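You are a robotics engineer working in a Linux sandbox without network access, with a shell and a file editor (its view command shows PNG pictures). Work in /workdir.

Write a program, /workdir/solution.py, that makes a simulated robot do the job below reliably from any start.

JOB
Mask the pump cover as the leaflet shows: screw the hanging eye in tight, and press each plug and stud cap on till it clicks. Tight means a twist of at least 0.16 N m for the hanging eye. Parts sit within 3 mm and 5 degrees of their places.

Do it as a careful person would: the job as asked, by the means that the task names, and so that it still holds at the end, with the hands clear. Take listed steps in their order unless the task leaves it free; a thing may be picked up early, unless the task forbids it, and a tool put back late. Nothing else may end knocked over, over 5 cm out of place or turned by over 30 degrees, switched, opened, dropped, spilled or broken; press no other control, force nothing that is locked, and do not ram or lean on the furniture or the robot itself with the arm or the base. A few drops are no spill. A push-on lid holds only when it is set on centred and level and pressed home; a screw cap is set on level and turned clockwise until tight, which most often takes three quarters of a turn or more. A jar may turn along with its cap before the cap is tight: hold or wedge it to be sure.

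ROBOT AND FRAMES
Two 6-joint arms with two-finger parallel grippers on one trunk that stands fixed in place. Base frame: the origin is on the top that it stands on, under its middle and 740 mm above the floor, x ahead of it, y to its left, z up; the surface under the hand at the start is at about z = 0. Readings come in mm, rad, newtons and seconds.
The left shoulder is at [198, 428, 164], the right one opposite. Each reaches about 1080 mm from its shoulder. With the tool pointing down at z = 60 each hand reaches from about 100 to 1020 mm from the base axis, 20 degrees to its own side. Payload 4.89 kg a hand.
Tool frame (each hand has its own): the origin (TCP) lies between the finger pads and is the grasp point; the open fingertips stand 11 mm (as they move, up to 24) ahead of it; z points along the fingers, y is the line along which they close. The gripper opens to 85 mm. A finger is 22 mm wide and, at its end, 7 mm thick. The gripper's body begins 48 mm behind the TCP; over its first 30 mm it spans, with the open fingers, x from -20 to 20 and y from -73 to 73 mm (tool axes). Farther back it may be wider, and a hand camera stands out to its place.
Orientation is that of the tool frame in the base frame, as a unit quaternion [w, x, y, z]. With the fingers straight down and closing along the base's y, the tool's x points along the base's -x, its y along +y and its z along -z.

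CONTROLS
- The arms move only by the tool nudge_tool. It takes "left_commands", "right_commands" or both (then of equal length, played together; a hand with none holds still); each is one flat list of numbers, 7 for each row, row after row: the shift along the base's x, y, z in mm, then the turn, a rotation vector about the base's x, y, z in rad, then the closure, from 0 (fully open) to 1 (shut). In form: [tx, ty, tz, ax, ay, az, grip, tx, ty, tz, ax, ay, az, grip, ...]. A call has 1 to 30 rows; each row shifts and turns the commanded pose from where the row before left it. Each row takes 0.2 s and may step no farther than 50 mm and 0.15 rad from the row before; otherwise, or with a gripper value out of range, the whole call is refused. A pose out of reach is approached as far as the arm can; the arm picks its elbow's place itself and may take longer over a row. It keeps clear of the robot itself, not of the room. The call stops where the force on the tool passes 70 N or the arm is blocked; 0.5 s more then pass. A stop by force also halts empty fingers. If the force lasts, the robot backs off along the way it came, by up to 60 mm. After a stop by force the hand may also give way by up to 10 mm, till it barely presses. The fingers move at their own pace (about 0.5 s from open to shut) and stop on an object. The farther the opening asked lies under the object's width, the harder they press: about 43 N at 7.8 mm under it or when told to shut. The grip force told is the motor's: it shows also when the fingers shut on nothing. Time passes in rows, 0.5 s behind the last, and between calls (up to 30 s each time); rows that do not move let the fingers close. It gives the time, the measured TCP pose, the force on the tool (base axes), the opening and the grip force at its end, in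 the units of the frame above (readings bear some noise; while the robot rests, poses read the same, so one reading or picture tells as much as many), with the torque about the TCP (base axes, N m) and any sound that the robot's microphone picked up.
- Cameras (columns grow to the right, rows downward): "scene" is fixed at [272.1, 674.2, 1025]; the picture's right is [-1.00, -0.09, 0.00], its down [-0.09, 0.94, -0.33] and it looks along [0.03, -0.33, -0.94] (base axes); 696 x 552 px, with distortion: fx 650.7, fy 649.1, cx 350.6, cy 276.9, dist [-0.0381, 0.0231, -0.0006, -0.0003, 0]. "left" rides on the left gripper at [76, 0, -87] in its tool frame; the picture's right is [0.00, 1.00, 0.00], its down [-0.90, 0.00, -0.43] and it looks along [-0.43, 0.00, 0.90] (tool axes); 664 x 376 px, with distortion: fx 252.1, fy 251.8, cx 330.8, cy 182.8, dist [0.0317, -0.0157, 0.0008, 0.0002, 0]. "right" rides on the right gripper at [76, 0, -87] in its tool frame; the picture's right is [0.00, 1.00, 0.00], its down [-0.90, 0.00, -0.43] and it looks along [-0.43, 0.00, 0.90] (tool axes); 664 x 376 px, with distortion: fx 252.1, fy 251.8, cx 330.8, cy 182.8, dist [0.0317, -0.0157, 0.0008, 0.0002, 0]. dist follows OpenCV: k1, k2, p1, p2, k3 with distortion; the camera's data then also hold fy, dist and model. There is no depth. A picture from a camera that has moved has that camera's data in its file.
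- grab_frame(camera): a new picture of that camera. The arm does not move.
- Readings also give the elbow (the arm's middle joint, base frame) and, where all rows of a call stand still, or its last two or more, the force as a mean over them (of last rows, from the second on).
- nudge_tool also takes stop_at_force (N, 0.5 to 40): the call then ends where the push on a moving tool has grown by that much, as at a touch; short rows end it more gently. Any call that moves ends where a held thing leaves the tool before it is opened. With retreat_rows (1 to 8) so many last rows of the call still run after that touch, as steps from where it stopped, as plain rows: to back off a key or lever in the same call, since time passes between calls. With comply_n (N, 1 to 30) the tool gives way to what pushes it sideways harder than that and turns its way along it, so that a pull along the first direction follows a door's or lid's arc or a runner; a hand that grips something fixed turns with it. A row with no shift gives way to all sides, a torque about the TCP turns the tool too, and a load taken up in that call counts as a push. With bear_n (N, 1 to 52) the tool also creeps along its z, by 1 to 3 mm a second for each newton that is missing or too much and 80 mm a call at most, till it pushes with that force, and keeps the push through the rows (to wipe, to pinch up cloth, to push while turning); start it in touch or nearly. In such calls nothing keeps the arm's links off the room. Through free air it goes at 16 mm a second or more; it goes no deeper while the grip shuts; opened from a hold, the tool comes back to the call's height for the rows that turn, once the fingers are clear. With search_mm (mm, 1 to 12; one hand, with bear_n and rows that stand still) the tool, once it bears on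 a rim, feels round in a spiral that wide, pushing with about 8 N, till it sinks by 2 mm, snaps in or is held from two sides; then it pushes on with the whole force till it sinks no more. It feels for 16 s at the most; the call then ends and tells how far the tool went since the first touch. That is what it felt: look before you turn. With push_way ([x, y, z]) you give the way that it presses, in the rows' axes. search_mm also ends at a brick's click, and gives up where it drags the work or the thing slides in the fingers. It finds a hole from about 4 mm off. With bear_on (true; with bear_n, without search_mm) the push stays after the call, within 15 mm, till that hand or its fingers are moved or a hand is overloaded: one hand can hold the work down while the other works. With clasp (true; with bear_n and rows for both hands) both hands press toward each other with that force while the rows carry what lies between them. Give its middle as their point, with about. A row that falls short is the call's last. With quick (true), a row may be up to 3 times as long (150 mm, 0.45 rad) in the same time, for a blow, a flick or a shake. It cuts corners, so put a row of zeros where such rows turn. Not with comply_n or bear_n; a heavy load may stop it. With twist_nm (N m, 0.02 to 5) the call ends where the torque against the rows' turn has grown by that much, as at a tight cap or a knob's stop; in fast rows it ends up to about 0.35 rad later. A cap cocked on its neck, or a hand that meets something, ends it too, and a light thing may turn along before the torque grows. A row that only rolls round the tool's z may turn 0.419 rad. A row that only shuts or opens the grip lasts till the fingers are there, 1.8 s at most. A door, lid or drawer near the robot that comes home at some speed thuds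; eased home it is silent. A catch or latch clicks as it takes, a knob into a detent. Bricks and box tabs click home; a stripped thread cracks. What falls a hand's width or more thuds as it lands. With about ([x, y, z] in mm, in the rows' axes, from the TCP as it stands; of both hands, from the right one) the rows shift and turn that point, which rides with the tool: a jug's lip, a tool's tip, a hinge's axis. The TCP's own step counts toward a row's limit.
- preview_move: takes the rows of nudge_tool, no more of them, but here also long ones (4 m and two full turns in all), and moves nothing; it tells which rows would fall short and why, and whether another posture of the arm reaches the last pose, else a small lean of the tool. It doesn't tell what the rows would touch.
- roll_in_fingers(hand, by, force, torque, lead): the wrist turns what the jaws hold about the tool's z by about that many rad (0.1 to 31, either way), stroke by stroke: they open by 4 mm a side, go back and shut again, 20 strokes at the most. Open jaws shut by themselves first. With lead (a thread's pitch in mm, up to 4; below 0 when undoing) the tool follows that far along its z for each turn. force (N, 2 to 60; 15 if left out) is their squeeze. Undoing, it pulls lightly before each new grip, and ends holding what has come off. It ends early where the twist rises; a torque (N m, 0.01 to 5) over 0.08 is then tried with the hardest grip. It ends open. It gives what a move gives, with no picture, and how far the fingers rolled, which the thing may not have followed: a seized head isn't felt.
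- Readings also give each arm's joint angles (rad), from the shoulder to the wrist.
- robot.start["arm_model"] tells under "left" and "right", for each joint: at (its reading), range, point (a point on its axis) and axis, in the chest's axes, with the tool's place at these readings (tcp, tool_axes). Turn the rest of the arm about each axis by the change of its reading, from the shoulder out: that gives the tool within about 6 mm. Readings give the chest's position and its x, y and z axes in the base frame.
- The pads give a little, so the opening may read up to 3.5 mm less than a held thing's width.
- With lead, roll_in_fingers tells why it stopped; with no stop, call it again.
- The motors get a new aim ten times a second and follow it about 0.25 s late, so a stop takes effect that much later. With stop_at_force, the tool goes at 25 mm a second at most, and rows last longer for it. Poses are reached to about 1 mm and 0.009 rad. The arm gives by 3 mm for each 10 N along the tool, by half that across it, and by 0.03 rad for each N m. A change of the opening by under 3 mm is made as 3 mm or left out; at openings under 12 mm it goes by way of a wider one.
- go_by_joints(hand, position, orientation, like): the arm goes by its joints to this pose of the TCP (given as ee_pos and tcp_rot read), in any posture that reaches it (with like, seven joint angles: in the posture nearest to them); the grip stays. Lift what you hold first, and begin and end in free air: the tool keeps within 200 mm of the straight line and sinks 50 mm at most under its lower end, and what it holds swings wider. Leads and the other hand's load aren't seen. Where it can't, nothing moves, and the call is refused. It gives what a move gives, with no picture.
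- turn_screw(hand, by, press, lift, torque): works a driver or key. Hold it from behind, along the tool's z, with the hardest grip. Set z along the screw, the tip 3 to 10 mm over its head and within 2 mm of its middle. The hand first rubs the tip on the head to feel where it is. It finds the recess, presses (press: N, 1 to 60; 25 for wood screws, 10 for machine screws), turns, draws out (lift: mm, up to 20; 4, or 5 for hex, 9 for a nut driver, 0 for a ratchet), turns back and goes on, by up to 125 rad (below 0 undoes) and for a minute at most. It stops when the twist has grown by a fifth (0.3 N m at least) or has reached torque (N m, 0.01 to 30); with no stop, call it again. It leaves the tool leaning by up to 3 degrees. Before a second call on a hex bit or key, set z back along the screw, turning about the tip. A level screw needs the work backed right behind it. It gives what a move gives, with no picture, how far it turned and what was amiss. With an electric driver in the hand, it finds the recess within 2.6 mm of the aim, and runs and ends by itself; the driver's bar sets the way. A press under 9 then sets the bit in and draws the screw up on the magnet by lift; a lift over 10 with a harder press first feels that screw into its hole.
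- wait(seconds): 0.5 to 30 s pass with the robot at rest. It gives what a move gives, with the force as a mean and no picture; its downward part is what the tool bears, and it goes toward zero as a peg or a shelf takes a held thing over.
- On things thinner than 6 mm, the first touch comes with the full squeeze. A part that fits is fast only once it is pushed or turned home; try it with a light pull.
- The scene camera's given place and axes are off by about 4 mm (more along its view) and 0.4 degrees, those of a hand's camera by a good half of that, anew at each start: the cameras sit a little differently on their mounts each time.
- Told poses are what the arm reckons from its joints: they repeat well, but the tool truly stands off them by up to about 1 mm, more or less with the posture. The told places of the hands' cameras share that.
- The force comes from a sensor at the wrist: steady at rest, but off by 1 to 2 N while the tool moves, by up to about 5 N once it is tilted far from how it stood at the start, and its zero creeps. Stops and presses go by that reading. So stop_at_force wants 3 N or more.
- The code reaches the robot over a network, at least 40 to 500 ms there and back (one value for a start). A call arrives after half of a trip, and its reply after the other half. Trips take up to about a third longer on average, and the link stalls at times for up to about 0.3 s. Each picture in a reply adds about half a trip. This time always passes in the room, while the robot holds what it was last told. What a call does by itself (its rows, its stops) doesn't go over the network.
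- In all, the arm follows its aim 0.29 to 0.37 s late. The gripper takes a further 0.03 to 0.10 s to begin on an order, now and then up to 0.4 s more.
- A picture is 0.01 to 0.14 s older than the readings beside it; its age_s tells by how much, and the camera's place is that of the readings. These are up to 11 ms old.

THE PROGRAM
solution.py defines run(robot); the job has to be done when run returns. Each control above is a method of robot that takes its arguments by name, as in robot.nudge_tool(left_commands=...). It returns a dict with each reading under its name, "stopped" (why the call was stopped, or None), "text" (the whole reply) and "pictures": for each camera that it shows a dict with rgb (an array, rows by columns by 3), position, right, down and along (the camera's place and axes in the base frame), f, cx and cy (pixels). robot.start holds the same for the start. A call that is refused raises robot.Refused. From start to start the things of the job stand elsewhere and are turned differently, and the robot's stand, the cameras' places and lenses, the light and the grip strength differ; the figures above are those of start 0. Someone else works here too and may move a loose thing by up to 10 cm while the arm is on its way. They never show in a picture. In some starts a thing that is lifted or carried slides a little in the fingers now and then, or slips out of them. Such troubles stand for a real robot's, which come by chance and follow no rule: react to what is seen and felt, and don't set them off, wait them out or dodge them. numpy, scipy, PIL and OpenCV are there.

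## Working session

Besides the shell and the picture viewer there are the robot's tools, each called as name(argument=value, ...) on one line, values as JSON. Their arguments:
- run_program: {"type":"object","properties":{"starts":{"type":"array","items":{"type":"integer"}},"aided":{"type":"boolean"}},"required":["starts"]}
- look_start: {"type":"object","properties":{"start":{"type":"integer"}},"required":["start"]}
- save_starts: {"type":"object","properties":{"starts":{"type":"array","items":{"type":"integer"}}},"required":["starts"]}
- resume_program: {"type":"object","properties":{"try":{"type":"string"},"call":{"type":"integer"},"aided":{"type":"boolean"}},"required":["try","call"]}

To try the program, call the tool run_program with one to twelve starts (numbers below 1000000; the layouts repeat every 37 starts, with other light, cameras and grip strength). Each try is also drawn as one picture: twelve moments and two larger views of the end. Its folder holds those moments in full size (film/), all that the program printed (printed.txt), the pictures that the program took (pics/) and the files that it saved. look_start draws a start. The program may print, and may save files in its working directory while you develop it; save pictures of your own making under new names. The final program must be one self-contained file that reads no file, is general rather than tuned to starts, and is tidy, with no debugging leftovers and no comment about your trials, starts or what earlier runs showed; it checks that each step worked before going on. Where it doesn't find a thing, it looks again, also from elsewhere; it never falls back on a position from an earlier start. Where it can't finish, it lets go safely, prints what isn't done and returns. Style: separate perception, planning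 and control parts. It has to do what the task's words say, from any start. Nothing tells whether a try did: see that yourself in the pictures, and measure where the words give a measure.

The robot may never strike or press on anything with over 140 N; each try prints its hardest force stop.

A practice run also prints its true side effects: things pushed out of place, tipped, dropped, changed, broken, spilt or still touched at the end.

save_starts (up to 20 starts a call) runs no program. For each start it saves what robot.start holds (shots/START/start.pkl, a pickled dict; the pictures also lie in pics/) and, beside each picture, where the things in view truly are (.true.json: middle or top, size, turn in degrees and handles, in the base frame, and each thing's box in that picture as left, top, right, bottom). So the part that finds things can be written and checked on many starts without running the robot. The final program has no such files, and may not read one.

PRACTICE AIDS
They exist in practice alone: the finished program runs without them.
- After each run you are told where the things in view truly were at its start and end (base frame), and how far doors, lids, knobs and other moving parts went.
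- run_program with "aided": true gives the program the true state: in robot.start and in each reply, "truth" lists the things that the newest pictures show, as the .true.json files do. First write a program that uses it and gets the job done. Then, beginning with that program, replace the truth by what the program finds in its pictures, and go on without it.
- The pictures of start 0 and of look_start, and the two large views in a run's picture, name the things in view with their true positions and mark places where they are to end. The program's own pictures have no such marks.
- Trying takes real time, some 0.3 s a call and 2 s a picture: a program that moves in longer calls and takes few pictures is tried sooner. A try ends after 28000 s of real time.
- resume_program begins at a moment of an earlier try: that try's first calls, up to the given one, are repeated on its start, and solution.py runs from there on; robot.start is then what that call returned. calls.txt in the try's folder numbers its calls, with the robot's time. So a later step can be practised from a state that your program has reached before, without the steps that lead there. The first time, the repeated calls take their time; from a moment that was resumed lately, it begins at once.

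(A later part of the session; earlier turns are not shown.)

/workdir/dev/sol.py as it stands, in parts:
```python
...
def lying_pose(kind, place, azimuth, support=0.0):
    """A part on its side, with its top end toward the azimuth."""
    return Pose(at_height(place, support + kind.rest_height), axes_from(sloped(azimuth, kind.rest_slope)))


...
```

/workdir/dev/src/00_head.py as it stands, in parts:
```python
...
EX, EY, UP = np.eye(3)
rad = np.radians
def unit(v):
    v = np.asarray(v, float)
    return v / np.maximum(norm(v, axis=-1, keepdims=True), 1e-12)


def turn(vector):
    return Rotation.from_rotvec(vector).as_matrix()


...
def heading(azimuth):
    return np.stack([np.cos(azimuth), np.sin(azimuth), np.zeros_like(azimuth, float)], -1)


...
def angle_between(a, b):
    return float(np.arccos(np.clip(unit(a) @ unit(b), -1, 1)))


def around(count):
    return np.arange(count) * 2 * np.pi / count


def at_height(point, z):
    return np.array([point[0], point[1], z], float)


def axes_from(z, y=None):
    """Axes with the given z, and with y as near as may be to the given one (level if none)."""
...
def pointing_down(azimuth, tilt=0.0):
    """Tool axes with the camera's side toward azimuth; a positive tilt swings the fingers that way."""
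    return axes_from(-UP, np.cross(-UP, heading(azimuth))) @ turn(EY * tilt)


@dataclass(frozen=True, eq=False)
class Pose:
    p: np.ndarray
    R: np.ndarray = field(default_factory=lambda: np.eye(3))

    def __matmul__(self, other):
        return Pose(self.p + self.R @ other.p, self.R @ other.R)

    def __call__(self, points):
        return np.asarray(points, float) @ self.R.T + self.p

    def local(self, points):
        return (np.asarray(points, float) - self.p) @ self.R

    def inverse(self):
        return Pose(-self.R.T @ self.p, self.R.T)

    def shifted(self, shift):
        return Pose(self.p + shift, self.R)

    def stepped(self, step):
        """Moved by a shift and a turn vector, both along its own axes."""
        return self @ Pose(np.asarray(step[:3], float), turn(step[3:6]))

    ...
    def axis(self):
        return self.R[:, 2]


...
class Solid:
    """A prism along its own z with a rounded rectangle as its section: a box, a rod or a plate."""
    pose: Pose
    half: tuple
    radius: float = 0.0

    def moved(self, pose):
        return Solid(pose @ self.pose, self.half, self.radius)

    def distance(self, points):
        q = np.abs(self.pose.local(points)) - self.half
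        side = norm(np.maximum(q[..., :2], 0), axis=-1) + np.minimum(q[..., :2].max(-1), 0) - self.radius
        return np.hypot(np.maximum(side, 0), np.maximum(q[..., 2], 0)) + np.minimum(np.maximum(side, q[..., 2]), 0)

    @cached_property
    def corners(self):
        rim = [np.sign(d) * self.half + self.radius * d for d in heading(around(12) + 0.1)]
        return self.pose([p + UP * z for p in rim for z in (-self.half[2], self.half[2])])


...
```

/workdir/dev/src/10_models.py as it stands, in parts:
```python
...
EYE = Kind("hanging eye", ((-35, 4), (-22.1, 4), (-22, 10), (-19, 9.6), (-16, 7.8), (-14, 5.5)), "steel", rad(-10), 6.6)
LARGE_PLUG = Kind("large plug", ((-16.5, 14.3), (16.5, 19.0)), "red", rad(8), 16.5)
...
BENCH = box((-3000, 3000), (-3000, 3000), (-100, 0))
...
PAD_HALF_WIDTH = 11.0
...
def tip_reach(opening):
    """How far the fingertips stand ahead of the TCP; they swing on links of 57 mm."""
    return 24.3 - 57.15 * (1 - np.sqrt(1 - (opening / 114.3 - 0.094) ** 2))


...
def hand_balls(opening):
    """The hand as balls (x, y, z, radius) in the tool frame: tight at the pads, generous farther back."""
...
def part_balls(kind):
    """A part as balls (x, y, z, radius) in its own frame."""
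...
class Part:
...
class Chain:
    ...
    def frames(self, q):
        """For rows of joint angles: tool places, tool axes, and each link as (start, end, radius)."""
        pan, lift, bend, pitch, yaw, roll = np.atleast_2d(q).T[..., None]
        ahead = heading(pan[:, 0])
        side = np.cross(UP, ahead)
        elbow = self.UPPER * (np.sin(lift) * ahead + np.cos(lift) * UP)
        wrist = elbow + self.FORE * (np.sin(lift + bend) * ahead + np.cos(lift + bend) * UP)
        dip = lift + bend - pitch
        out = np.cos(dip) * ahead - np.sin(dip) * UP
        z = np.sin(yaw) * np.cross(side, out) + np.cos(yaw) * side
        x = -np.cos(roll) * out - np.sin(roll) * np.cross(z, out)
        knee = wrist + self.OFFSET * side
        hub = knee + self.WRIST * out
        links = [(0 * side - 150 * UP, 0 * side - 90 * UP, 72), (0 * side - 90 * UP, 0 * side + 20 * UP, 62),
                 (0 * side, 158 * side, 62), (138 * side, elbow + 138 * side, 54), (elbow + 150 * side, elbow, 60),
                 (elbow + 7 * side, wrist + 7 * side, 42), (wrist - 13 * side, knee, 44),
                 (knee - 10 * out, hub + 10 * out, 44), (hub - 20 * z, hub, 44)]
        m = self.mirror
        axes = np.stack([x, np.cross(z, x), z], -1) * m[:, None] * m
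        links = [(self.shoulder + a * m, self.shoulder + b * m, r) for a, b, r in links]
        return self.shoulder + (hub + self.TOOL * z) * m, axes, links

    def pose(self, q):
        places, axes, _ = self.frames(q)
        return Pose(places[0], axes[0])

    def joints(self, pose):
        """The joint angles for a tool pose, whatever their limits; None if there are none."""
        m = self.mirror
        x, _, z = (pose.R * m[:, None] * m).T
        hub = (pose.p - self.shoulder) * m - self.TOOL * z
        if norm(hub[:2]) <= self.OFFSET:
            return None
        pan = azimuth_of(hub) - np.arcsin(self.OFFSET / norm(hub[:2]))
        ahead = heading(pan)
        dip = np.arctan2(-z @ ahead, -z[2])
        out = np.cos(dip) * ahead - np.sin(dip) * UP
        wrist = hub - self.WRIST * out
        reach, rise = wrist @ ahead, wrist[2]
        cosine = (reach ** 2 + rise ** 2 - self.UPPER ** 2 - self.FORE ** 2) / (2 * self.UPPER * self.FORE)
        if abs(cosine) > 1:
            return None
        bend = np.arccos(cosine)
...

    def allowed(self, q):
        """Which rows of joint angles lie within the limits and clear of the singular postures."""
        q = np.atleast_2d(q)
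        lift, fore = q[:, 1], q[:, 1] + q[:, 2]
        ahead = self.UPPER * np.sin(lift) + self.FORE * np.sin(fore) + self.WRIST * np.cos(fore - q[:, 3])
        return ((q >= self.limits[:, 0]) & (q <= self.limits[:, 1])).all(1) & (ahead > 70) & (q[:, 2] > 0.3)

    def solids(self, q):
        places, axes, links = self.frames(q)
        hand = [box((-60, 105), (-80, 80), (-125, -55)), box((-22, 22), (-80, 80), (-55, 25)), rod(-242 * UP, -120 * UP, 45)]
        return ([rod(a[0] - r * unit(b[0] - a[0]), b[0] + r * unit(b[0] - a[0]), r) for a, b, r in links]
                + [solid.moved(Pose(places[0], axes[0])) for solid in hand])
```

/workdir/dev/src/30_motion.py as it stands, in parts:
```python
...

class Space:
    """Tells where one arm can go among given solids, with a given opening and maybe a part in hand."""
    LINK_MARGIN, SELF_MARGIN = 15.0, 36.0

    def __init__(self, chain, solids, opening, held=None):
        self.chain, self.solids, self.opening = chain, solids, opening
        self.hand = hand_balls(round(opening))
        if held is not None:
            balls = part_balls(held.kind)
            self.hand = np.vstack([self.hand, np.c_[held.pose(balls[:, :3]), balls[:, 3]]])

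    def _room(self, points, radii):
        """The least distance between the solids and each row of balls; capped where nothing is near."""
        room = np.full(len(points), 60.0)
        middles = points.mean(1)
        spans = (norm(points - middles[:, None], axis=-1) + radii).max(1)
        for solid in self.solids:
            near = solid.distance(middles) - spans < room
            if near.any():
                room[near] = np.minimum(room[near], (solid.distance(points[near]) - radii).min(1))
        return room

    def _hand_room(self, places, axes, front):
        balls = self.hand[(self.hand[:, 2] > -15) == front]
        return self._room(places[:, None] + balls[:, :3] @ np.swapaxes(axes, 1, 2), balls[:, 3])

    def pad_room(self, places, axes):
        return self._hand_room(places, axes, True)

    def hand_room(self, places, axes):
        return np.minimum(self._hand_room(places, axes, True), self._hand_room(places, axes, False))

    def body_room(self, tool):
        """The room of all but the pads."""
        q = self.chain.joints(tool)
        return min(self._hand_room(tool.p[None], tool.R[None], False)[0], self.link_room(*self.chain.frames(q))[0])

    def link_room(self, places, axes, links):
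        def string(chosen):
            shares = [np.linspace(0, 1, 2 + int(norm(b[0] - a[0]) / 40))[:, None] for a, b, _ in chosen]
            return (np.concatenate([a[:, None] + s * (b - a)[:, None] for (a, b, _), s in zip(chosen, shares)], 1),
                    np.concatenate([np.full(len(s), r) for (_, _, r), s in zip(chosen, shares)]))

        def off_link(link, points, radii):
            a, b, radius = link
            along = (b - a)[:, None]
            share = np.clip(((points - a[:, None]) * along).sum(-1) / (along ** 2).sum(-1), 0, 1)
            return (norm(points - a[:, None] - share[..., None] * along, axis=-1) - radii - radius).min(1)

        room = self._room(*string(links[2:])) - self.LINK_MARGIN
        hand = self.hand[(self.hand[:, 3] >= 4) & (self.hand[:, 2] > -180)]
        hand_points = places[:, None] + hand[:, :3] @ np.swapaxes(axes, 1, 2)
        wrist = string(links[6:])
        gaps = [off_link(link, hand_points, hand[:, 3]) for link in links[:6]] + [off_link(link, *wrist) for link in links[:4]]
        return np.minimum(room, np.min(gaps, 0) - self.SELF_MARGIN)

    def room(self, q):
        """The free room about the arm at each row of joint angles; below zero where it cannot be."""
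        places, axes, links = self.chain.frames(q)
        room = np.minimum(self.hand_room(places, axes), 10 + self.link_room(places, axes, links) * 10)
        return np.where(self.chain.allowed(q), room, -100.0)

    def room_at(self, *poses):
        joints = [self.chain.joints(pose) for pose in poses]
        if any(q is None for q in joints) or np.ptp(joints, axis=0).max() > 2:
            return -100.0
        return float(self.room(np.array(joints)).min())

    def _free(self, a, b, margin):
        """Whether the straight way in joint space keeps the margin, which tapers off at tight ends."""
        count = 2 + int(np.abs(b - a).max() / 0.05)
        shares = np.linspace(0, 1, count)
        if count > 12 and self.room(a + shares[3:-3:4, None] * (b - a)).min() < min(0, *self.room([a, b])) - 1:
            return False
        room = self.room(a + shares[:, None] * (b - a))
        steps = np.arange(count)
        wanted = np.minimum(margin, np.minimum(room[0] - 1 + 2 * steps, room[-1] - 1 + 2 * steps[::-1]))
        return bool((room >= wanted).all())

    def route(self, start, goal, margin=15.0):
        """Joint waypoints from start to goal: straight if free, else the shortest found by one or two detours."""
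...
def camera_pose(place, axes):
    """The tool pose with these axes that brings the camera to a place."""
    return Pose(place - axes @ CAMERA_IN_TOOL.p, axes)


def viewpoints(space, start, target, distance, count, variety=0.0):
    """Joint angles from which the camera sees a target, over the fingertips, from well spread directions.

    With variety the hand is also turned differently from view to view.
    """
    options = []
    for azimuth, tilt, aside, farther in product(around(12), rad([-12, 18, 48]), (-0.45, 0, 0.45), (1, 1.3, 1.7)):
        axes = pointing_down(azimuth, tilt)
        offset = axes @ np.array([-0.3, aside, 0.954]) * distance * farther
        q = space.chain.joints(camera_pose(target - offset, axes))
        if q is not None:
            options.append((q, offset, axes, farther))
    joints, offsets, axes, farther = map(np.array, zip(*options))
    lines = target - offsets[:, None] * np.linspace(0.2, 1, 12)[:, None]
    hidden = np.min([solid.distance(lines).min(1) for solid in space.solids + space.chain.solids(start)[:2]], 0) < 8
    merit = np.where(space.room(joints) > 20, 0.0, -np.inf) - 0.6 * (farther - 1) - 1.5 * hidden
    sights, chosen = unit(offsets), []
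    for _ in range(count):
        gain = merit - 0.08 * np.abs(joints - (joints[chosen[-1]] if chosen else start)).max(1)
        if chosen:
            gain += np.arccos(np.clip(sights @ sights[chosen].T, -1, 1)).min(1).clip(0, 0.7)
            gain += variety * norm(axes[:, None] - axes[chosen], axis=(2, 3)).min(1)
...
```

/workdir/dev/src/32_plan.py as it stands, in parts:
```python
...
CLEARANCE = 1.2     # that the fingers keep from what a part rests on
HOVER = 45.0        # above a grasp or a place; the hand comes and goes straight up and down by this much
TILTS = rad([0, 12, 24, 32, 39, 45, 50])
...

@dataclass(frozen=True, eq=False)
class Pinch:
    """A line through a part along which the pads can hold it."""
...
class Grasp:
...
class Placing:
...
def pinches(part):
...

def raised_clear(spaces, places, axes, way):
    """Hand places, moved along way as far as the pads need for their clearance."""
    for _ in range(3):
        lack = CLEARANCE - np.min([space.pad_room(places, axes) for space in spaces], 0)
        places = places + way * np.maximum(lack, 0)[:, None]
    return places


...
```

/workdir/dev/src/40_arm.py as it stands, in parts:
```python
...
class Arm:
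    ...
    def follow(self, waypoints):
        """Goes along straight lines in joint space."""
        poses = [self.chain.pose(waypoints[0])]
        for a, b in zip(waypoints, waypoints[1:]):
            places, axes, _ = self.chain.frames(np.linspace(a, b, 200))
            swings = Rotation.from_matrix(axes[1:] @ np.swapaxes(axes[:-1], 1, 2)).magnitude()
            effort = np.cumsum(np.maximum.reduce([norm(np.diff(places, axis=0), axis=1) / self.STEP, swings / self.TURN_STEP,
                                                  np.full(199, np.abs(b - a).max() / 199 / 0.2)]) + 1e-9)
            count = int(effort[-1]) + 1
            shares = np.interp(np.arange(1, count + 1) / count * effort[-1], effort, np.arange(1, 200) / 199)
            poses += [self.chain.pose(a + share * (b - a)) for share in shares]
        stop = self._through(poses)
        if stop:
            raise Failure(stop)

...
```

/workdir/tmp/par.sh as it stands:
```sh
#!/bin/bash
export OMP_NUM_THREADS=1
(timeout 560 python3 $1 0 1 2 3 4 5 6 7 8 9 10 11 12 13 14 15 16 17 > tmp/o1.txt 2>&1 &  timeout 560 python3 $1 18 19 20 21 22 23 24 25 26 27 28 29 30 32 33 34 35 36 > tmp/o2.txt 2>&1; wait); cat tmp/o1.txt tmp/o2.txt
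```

```bash
cd /workdir && export OMP_NUM_THREADS=1 && python3 - <<'E'
p='/workdir/dev/src/00_head.py'; s=open(p).read()
s=s.replace('''class Pose:
    p: np.ndarray
    R: np.ndarray = field(default_factory=lambda: np.eye(3))

    def __matmul__(self, other):
        return Pose(self.p + self.R @ other.p, self.R @ other.R)
''','''class Pose:
    """A place with axes, or a row of many."""
    p: np.ndarray
    R: np.ndarray = field(default_factory=lambda: np.eye(3))

    @staticmethod
    def row(poses):
        return Pose(np.reshape([pose.p for pose in poses], (-1, 3)), np.reshape([pose.R for pose in poses], (-1, 3, 3)))

    def __getitem__(self, index):
        return Pose(self.p[index], self.R[index])

    def __matmul__(self, other):
        return Pose(self.p + (self.R @ other.p[..., None])[..., 0], self.R @ other.R)
''')
s=s.replace('''        return Pose(-self.R.T @ self.p, self.R.T)
''','''        back = np.swapaxes(self.R, -1, -2)
        return Pose(-(back @ self.p[..., None])[..., 0], back)
''')
s=s.replace("return self.R[:, 2]","return self.R[..., 2]")
s=s.replace('''@dataclass(frozen=True, eq=False)
class Solid:''','''def prism_distance(local, half, radius):
    q = np.abs(local) - half
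    side = (np.hypot(np.maximum(q[..., 0], 0), np.maximum(q[..., 1], 0))
            + np.minimum(np.maximum(q[..., 0], q[..., 1]), 0) - radius)
    return np.hypot(np.maximum(side, 0), np.maximum(q[..., 2], 0)) + np.minimum(np.maximum(side, q[..., 2]), 0)


@dataclass(frozen=True, eq=False)
class Solid:''')
a=s.index("        q = np.abs(self.pose.local(points)) - self.half"); b=s.index("    @cached_property\n    def corners")
s=s[:a]+"        return prism_distance(self.pose.local(points), self.half, self.radius)\n\n"+s[b:]
open(p,'w').write(s)

p='/workdir/dev/src/10_models.py'; s=open(p).read()
s=s.replace('"""For rows of joint angles: tool places, tool axes, and each link as (start, end, radius)."""','"""For rows of joint angles: the tool\'s poses, and each link as (start, end, radius)."""')
s=s.replace("return self.shoulder + (hub + self.TOOL * z) * m, axes, links","return Pose(self.shoulder + (hub + self.TOOL * z) * m, axes), links")
a=s.index("    def pose(self, q):"); b=s.index("    def allowed(self")
s=s[:a]+'''    def pose(self, q):
        return self.frames(q)[0][0]

    def joints(self, pose):
        """The joint angles for a tool pose or a row of them, whatever their limits. Out of reach the elbow is straight."""
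        m = self.mirror
        x, _, z = np.moveaxis(pose.R * m[:, None] * m, -1, 0)
        hub = (pose.p - self.shoulder) * m - self.TOOL * z
        pan = np.arctan2(hub[..., 1], hub[..., 0]) - np.arcsin(self.OFFSET / np.maximum(norm(hub[..., :2], axis=-1), self.OFFSET))
        ahead = heading(pan)
        dip = np.arctan2(-dot(z, ahead), -z[..., 2])
        out = np.cos(dip)[..., None] * ahead - np.sin(dip)[..., None] * UP
        wrist = hub - self.WRIST * out
        reach, rise = dot(wrist, ahead), wrist[..., 2]
        bend = np.arccos(np.clip((reach ** 2 + rise ** 2 - self.UPPER ** 2 - self.FORE ** 2) / (2 * self.UPPER * self.FORE), -1, 1))
        lift = np.arctan2(reach, rise) - np.arctan2(self.FORE * np.sin(bend), self.UPPER + self.FORE * np.cos(bend))
        yaw = np.arccos(np.clip(dot(z, np.cross(UP, ahead)), -1, 1))
        return np.stack([pan, lift, bend, lift + bend - dip, yaw, np.arctan2(-dot(x, np.cross(z, out)), -dot(x, out))], -1)

'''+s[b:]
s=s.replace("        places, axes, links = self.frames(q)\n        hand =","        tools, links = self.frames(q)\n        hand =").replace("solid.moved(Pose(places[0], axes[0]))","solid.moved(tools[0])")
open(p,'w').write(s)
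p='/workdir/dev/src/00_head.py'; s=open(p).read()
s=s.replace("def turn(vector):","def dot(a, b):\n    return (a * b).sum(-1)\n\n\ndef turn(vector):")
open(p,'w').write(s)

p='/workdir/dev/src/30_motion.py'; s=open(p).read()
a=s.index("class Space:"); b=s.index("    def _free(")
s=s[:a]+'''class Space:
    """Tells where one arm can go among given solids, with a given opening and maybe a part in hand.

    Rooms are least distances, one for each of a row of poses; they are capped, and below zero in a collision.
    """
    LINK_MARGIN, SELF_MARGIN, CAP = 15.0, 36.0, 40.0

    def __init__(self, chain, solids, opening, held=None):
        self.chain, self.solids, self.opening = chain, solids, opening
        self.poses = Pose.row([solid.pose for solid in solids])
        self.halves, self.radii = np.array([solid.half for solid in solids]), np.array([solid.radius for solid in solids])
        self.hand = hand_balls(round(opening))
        if held is not None:
            balls = part_balls(held.kind)
            self.hand = np.vstack([self.hand, np.c_[held.pose(balls[:, :3]), balls[:, 3]]])

    def _room(self, points, radii, cap=CAP):
        room, middles = np.full(len(points), cap), points.mean(1)
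        spans = (norm(points - middles[:, None], axis=-1) + radii).max(1)
        local = np.einsum("nsi,sij->nsj", middles[:, None] - self.poses.p, self.poses.R)
        near = prism_distance(local, self.halves, self.radii) - spans[:, None] < cap
        for k in np.flatnonzero(near.any(0)):
            room[near[:, k]] = np.minimum(room[near[:, k]], (self.solids[k].distance(points[near[:, k]]) - radii).min(1))
        return room

    @staticmethod
    def _placed(tools, balls):
        return tools.p[:, None] + balls[:, :3] @ np.swapaxes(tools.R, 1, 2), balls[:, 3]

    def pad_room(self, tools, cap=CAP):
        return self._room(*self._placed(tools, self.hand[self.hand[:, 2] > -15]), cap)

    def body_room(self, tools, cap=CAP):
        return self._room(*self._placed(tools, self.hand[self.hand[:, 2] <= -15]), cap)

    def hand_room(self, tools, cap=CAP):
        return np.minimum(self.pad_room(tools, cap), self.body_room(tools, cap))

    def link_room(self, q):
        """The room of the arm's links beyond their margins, from the solids and from each other."""
        tools, links = self.chain.frames(q)

        def string(chosen):
            shares = [np.linspace(0, 1, 2 + int(norm(b[0] - a[0]) / 40))[:, None] for a, b, _ in chosen]
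            return (np.concatenate([a[:, None] + s * (b - a)[:, None] for (a, b, _), s in zip(chosen, shares)], 1),
                    np.concatenate([np.full(len(s), r) for (_, _, r), s in zip(chosen, shares)]))

        def off_link(link, points, radii):
            a, b, radius = link
            along = (b - a)[:, None]
            share = np.clip(dot(points - a[:, None], along) / dot(along, along), 0, 1)
            return (norm(points - a[:, None] - share[..., None] * along, axis=-1) - radii - radius).min(1)

        hand = self._placed(tools, self.hand[(self.hand[:, 3] >= 4) & (self.hand[:, 2] > -180)])
        gaps = [off_link(link, *hand) for link in links[:6]] + [off_link(link, *string(links[6:])) for link in links[:4]]
        room = np.minimum(self._room(*string(links[2:])) - self.LINK_MARGIN, np.min(gaps, 0) - self.SELF_MARGIN)
        return np.where(self.chain.allowed(q), room, -100.0)

    def room(self, q):
        """The room of the whole arm, for rows of joint angles."""
        links = self.link_room(q)
        return np.minimum(self.hand_room(self.chain.frames(q)[0]), np.where(links < 0, links, np.inf))

    def shaft_room(self, tools, height):
        """The room of the whole arm as the tool goes from each pose straight up by a height."""
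        low, high = self.chain.joints(tools), self.chain.joints(tools.shifted(UP * height))
        room = np.where(np.abs(high - low).max(1) < 1.5, self.hand_room(tools, 15.0), -100.0)
        for q in (low, high, self.chain.joints(tools.shifted(UP * height / 3))):
            if (room > 0).any():
                room[room > 0] = np.minimum(room[room > 0], self.room(q[room > 0]))
        return room

'''+s[b:]
a=s.index("    options = []\n    for azimuth, tilt, aside"); b=s.index("    lines = target - offsets")
s=s[:a]+'''    options = list(product(around(12), rad([-12, 18, 48]), (-0.45, 0, 0.45), (1, 1.3, 1.7)))
    axes, farther = np.array([pointing_down(*option[:2]) for option in options]), np.array(options)[:, 3]
    offsets = np.array([R @ [-0.3, aside, 0.954] * distance * far for R, (_, _, aside, far) in zip(axes, options)])
    joints = space.chain.joints(camera_pose(target - offsets, axes))
'''+s[b:]
open(p,'w').write(s)
p='/workdir/dev/src/40_arm.py'; s=open(p).read()
s=s.replace('''            places, axes, _ = self.chain.frames(np.linspace(a, b, 200))
''','''            tools = self.chain.frames(np.linspace(a, b, 200))[0]
            places, axes = tools.p, tools.R
''')
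open(p,'w').write(s)

p='/workdir/dev/src/32_plan.py'; s=open(p).read()
a=s.index("def raised_clear(")
s=s[:a]+'''def raised_clear(spaces, tools, way):
    """Tool poses, moved along way as far as the pads need for their clearance."""
    for _ in range(3):
        lack = CLEARANCE - np.min([space.pad_room(tools, CLEARANCE) for space in spaces], 0)
        tools = tools.shifted(np.outer(lack, way))
    return tools


def grasps(chain, solids, part):
    """The grasps of a part that have room among the solids, best first."""
    solids, found = solids + (part.solids()[1:] if part.kind is EYE else []), []
    for pinch, gap in product(pinches(part), (6.0, 3.0)):
        opened, shut = Space(chain, solids, pinch.width + 2 * gap), Space(chain, solids, pinch.width)
        tip, down = tip_reach(pinch.width), unit(pinch.across * pinch.across[2] - UP)
        turns = [axes_from(down, side * pinch.across) @ turn(EY * tilt) for side in (-1, 1) for tilt in np.r_[TILTS, -TILTS[1:]]]
        tools = Pose.row([Pose(pinch.point - axes @ [x, 0, tip - 8], axes) for axes in turns for x in (0, -3, 3, -6, 6)])
        tools = raised_clear([opened, shut], tools, -down)
        x, _, z = (tools.inverse() @ Pose(pinch.point)).p.T
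        overlap = np.minimum(PAD_HALF_WIDTH - np.abs(x), tip - z)
        free = np.minimum(opened.hand_room(tools, CLEARANCE), shut.hand_room(tools, CLEARANCE)) > CLEARANCE - 0.3
        merits = np.where(free & (overlap > 2.5), np.minimum(overlap, 4) + 0.15 * overlap, -np.inf).reshape(len(turns), -1)
        tools, merits = tools[merits.argmax(1) + np.arange(len(turns)) * merits.shape[1]], merits.max(1)
        merits += pinch.merit + 0.4 * gap + 0.2 * opened.body_room(tools, 10.0) - 0.5 * np.arccos(-tools.axis[:, 2].clip(-1, 1))
        for k in np.flatnonzero(np.isfinite(merits) & (opened.shaft_room(tools, HOVER) > CLEARANCE - 0.3)):
            held = replace(part, pose=tools[k].inverse() @ part.pose)
            found.append(Grasp(tools[k], held, pinch.width, opened.opening, merits[k]))
    return sorted(found, key=lambda grasp: -grasp.merit)


def seated_pose(cover, seat, depth, yaw=0.0):
    """A part, upright, with its lower end that far past the mouth of its seat."""
    return cover @ Pose(np.add(seat.mouth, UP * (seat.kind.foot - depth)), turn(UP * yaw))


def slant_of(held):
    """By how much the hand leans when the part in it stands upright."""
    return angle_between(held.pose.axis, -UP)


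def seatings(chain, solids, held, width, cover, seats):
    """The ways to stand the part in hand in one of the seats, best first."""
    if slant_of(held) > MOST_SLANT:
        return []
    space, options = Space(chain, solids, width + RELEASE), list(product(seats, around(24)))
    tools = Pose.row([seated_pose(cover, seat, seat.entry, yaw) for seat, yaw in options]) @ held.pose.inverse()
    room = space.shaft_room(tools, HOVER)
    merits = 0.5 * np.minimum(room, 4) + 0.2 * space.body_room(tools, 12.0) + 0.05 * space.link_room(chain.joints(tools)).clip(0, 20)
    return [Placing(tools[k], space.opening, merits[k], options[k][0]) for k in np.argsort(-merits) if room[k] > 1.5]


def layings(chain, solids, held, width, spots):
    """Ways to put the part in hand down at one of the spots, with where it then rests; the first spots first."""
    kind, space, bare = held.kind, Space(chain, solids, width + RELEASE), Space(chain, [BENCH], width + RELEASE)
    rests = [lying_pose(kind, np.zeros(3), 0.0) @ Pose(np.zeros(3), turn(UP * spin)) for spin in around(2 if kind is EYE else 36)]
    rests = Pose.row(rests + [Pose(UP * kind.foot)] * (kind is LARGE_PLUG))
    tools = rests.shifted(UP) @ held.pose.inverse()
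    falls = np.maximum(CLEARANCE - bare.hand_room(tools), 0)
    best = np.argmin(falls + 10 * tools.axis[:, 2] + 10 * np.abs(tools.R[:, 2, 1]) - 10 * rests.axis[:, 2])
    for spot in spots if falls[best] < 25 else []:
        shifts = Pose.row([Pose(at_height(spot, 0), turn(UP * yaw)) for yaw in around(12)])
        there = shifts @ tools[best].shifted(UP * falls[best])
        roomy = (space.shaft_room(there, HOVER) > CLEARANCE - 0.3) & (space.link_room(chain.joints(there)) > 10)
        for k in np.flatnonzero(roomy):
            yield Placing(there[k], space.opening, 0.0), Part(kind, shifts[k] @ rests[best])


def direct_grasps(chain, solids, candidates, cover, seats):
    """Those of the grasps from which the part can be stood in a seat, best first."""
    merits = {}
    for grasp in [grasp for grasp in candidates if slant_of(grasp.held) <= MOST_SLANT][:24]:
        placings = seatings(chain, solids, grasp.held, grasp.width, cover, seats)
        if placings:
            merits[grasp] = grasp.merit + placings[0].merit + 0.04 * min(len(placings), 12) - 2 * max(slant_of(grasp.held) - 1, 0)
    return sorted(merits, key=lambda grasp: -merits[grasp])


'''
s=s.replace("TILTS = ","RELEASE = 10.0      # by how much the fingers open to let go\nMOST_SLANT = rad(77)\nTILTS = ",1)
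open(p,'w').write(s)
E
python3 dev/build.py; tmp/par.sh tmp/p16.py
```

```text
0: | S t-24 a76 g6 n3 | R t0 a0 g6 n20 | B NONE | B t-45 a37 g6 n11 | G t-45 a45 g6 n28 | G t32 a58 g6 n7 | G RELAY 32 | G t-24 a66 g6 n1 7s
1: | S t45 a57 g6 n7 | R t0 a0 g6 n23 | B RELAY 12 | B t32 a50 g6 n7 | G RELAY 8 | G t32 a58 g6 n3 | G t-32 a58 g3 n1 | G RELAY 30 5s
2: | S NONE | R t-12 a12 g6 n23 | B t-24 a58 g6 n11 | B t-45 a37 g6 n15 | G t-45 a45 g6 n27 | G RELAY 42 | G t45 a45 g6 n15 | G RELAY 24 7s
3: | S NONE | R t0 a0 g6 n22 | B t-32 a50 g6 n15 | B t45 a37 g6 n12 | G RELAY 18 | G t50 a40 g6 n21 | G RELAY 8 | G RELAY 66 6s
4: | S t1 a56 g6 n7 | R t0 a0 g6 n23 | B t-12 a70 g6 n8 | B t45 a37 g6 n12 | G RELAY 28 | G t45 a45 g6 n19 | G t-45 a45 g6 n17 | G t-32 a58 g6 n7 7s
5: | S RELAY 6 | R t0 a0 g6 n23 | B RELAY 44 | B RELAY 52 | G t-45 a45 g6 n25 | G t0 a47 g6 n29 | G t45 a45 g6 n15 | G RELAY 52 8s
6: | S RELAY 42 | R t-24 a24 g6 n13 | B t24 a58 g6 n8 | B t32 a50 g6 n7 | G t-45 a45 g6 n31 | G t-39 a51 g6 n12 | G t45 a45 g6 n14 | G t45 a45 g6 n5 8s
7: | S t45 a55 g6 n6 | R t0 a0 g6 n21 | B t-12 a70 g6 n8 | B t32 a50 g6 n7 | G t45 a45 g6 n25 | G t-24 a66 g6 n7 | G RELAY 62 | G RELAY 94 7s
8: | S t-32 a68 g6 n2 | R t0 a0 g6 n23 | B RELAY 24 | B NONE | G t-45 a45 g6 n27 | G t-45 a45 g6 n21 | G t-32 a58 g3 n3 | G RELAY 98 7s
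9: | S t-39 a61 g6 n5 | R t12 a12 g6 n5 | B t24 a58 g6 n5 | B RELAY 64 | G RELAY 50 | G RELAY 6 | G t45 a45 g6 n13 | G t39 a15 g6 n15 6s
10: | S RELAY 34 | R t0 a0 g6 n23 | B t-32 a50 g6 n20 | B RELAY 8 | G t45 a45 g6 n28 | G RELAY 34 | G t-32 a58 g6 n13 | G RELAY 4 7s
11: | S t45 a55 g6 n6 | R t0 a0 g6 n18 | B t24 a58 g6 n3 | B t50 a32 g6 n8 | G RELAY 16 | G RELAY 82 | G t-24 a66 g6 n6 | G RELAY 60 5s
12: | S RELAY 12 | R t0 a0 g6 n23 | B t-24 a58 g6 n11 | B t24 a58 g6 n5 | G RELAY 50 | G t-24 a66 g6 n8 | G RELAY 20 | G t45 a45 g6 n11 6s
13: | S t45 a55 g6 n5 | R t0 a0 g6 n21 | B t-24 a58 g6 n11 | B RELAY 58 | G t-45 a45 g6 n27 | G RELAY 9 | G t-39 a51 g6 n5 6s
14: | S t45 a55 g6 n4 | R t-12 a12 g6 n9 | B t-24 a58 g6 n12 | B RELAY 26 | G t-32 a58 g6 n22 | G t-45 a45 g6 n15 | G RELAY 52 | G t-32 a58 g6 n2 7s
15: | S NONE | R t-12 a12 g6 n16 | B t-24 a58 g6 n12 | B t45 a37 g6 n10 | G RELAY 2 | G RELAY 4 | G RELAY 8 | G RELAY 76 6s
16: | S t45 a57 g6 n1 | R t0 a0 g6 n23 | B t-32 a50 g6 n12 | B t24 a58 g6 n4 | G t-32 a58 g6 n14 | G RELAY 76 | G t45 a45 g6 n11 | G t32 a58 g6 n1 9s
17: | S RELAY 40 | B NONE | B RELAY 10 | G RELAY 46 | G t-39 a51 g6 n20 | G t-24 a66 g3 n8 | G RELAY 64 4s
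18: | S t-24 a76 g6 n1 | R t0 a0 g6 n23 | B RELAY 16 | B t-45 a37 g6 n11 | G RELAY 30 | G t39 a51 g6 n15 | G RELAY 46 | G t45 a45 g6 n7 7s
19: | S NONE | R t0 a0 g6 n23 | B t24 a58 g6 n3 | B t50 a32 g6 n10 | G RELAY 44 | G t45 a45 g6 n12 | G t39 a51 g6 n9 | G RELAY 40 6s
20: | S RELAY 4 | R t0 a0 g6 n23 | B t-32 a50 g6 n13 | B RELAY 26 | G t45 a45 g6 n26 | G RELAY 22 | G RELAY 8 | G t-45 a45 g6 n5 6s
21: | S t45 a55 g6 n9 | R t-12 a12 g6 n23 | B RELAY 64 | B t32 a50 g6 n5 | G RELAY 4 | G t32 a58 g6 n2 | G t-24 a66 g6 n4 | G t45 a45 g6 n7 6s
22: | S NONE | R t0 a0 g6 n23 | B RELAY 42 | B t-39 a43 g6 n13 | G t45 a45 g6 n32 | G RELAY 28 | G t45 a45 g6 n13 | G t-45 a45 g6 n13 6s
23: | S t45 a55 g6 n4 | R t0 a0 g6 n23 | B RELAY 18 | B t45 a37 g6 n13 | G RELAY 72 | G t-45 a45 g6 n17 | G t45 a45 g6 n14 | G RELAY 48 7s
24: | S RELAY 8 | R t-24 a24 g6 n12 | B t32 a50 g6 n13 | B t50 a32 g6 n8 | G t32 a58 g6 n4 | G RELAY 22 | G RELAY 98 | G RELAY 96 6s
25: | S t45 a55 g6 n5 | R t-12 a12 g6 n22 | B t32 a50 g6 n15 | B t45 a37 g6 n14 | G t-39 a51 g6 n17 | G RELAY 32 | G t-45 a45 g6 n15 | G t32 a58 g6 n2 8s
26: | S t-24 a76 g3 n1 | R t-12 a12 g6 n23 | B RELAY 18 | B t-32 a50 g6 n14 | G t45 a45 g6 n32 | G t-39 a51 g6 n12 | G t45 a45 g6 n16 | G RELAY 30 8s
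27: | S t-24 a76 g6 n2 | R t-12 a12 g6 n23 | B NONE | B NONE | G t-45 a45 g6 n31 | G RELAY 6 | G t45 a45 g6 n22 | G t-32 a58 g6 n7 7s
28: | S RELAY 46 | R t0 a0 g6 n23 | B RELAY 64 | B t45 a37 g6 n9 | G t32 a58 g6 n9 | G RELAY 42 | G t45 a45 g6 n8 | G RELAY 95 7s
29: | S RELAY 10 | R t0 a0 g6 n23 | B RELAY 26 | B t-32 a50 g6 n13 | G RELAY 32 | G t-24 a66 g6 n13 | G RELAY 44 | G RELAY 32 6s
30: | S t50 a50 g6 n10 | R t0 a0 g6 n23 | B RELAY 64 | B t32 a50 g6 n12 | G t45 a45 g6 n27 | G t45 a45 g6 n20 | G RELAY 110 | G RELAY 100 7s
32: | S RELAY 8 | R t0 a0 g6 n23 | B t-12 a70 g6 n8 | B t-12 a70 g6 n2 | G RELAY 12 | G t-24 a66 g6 n6 | G RELAY 54 | G RELAY 4 5s
33: | S t45 a55 g6 n5 | R t0 a0 g6 n23 | B t-24 a58 g6 n13 | B t45 a37 g6 n12 | G t-45 a45 g6 n33 | G t45 a45 g6 n30 | G RELAY 12 | G RELAY 12 9s
34: | S RELAY 52 | R t0 a0 g6 n23 | B NONE | B t24 a58 g6 n5 | G t-50 a40 g6 n35 | G RELAY 66 | G t45 a45 g6 n18 | G t45 a45 g6 n7 6s
35: | S RELAY 4 | R t0 a0 g6 n23 | B t24 a58 g6 n4 | B t50 a32 g6 n11 | G t-45 a45 g6 n18 | G t-45 a45 g6 n15 | G t45 a45 g6 n12 | G t45 a45 g6 n6 9s
36: | S t45 a55 g6 n7 | R t0 a0 g6 n23 | B t-24 a58 g6 n13 | B t-32 a50 g6 n10 | G RELAY 8 | G t-45 a45 g6 n23 | G RELAY 40 | G NONE 8s
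```

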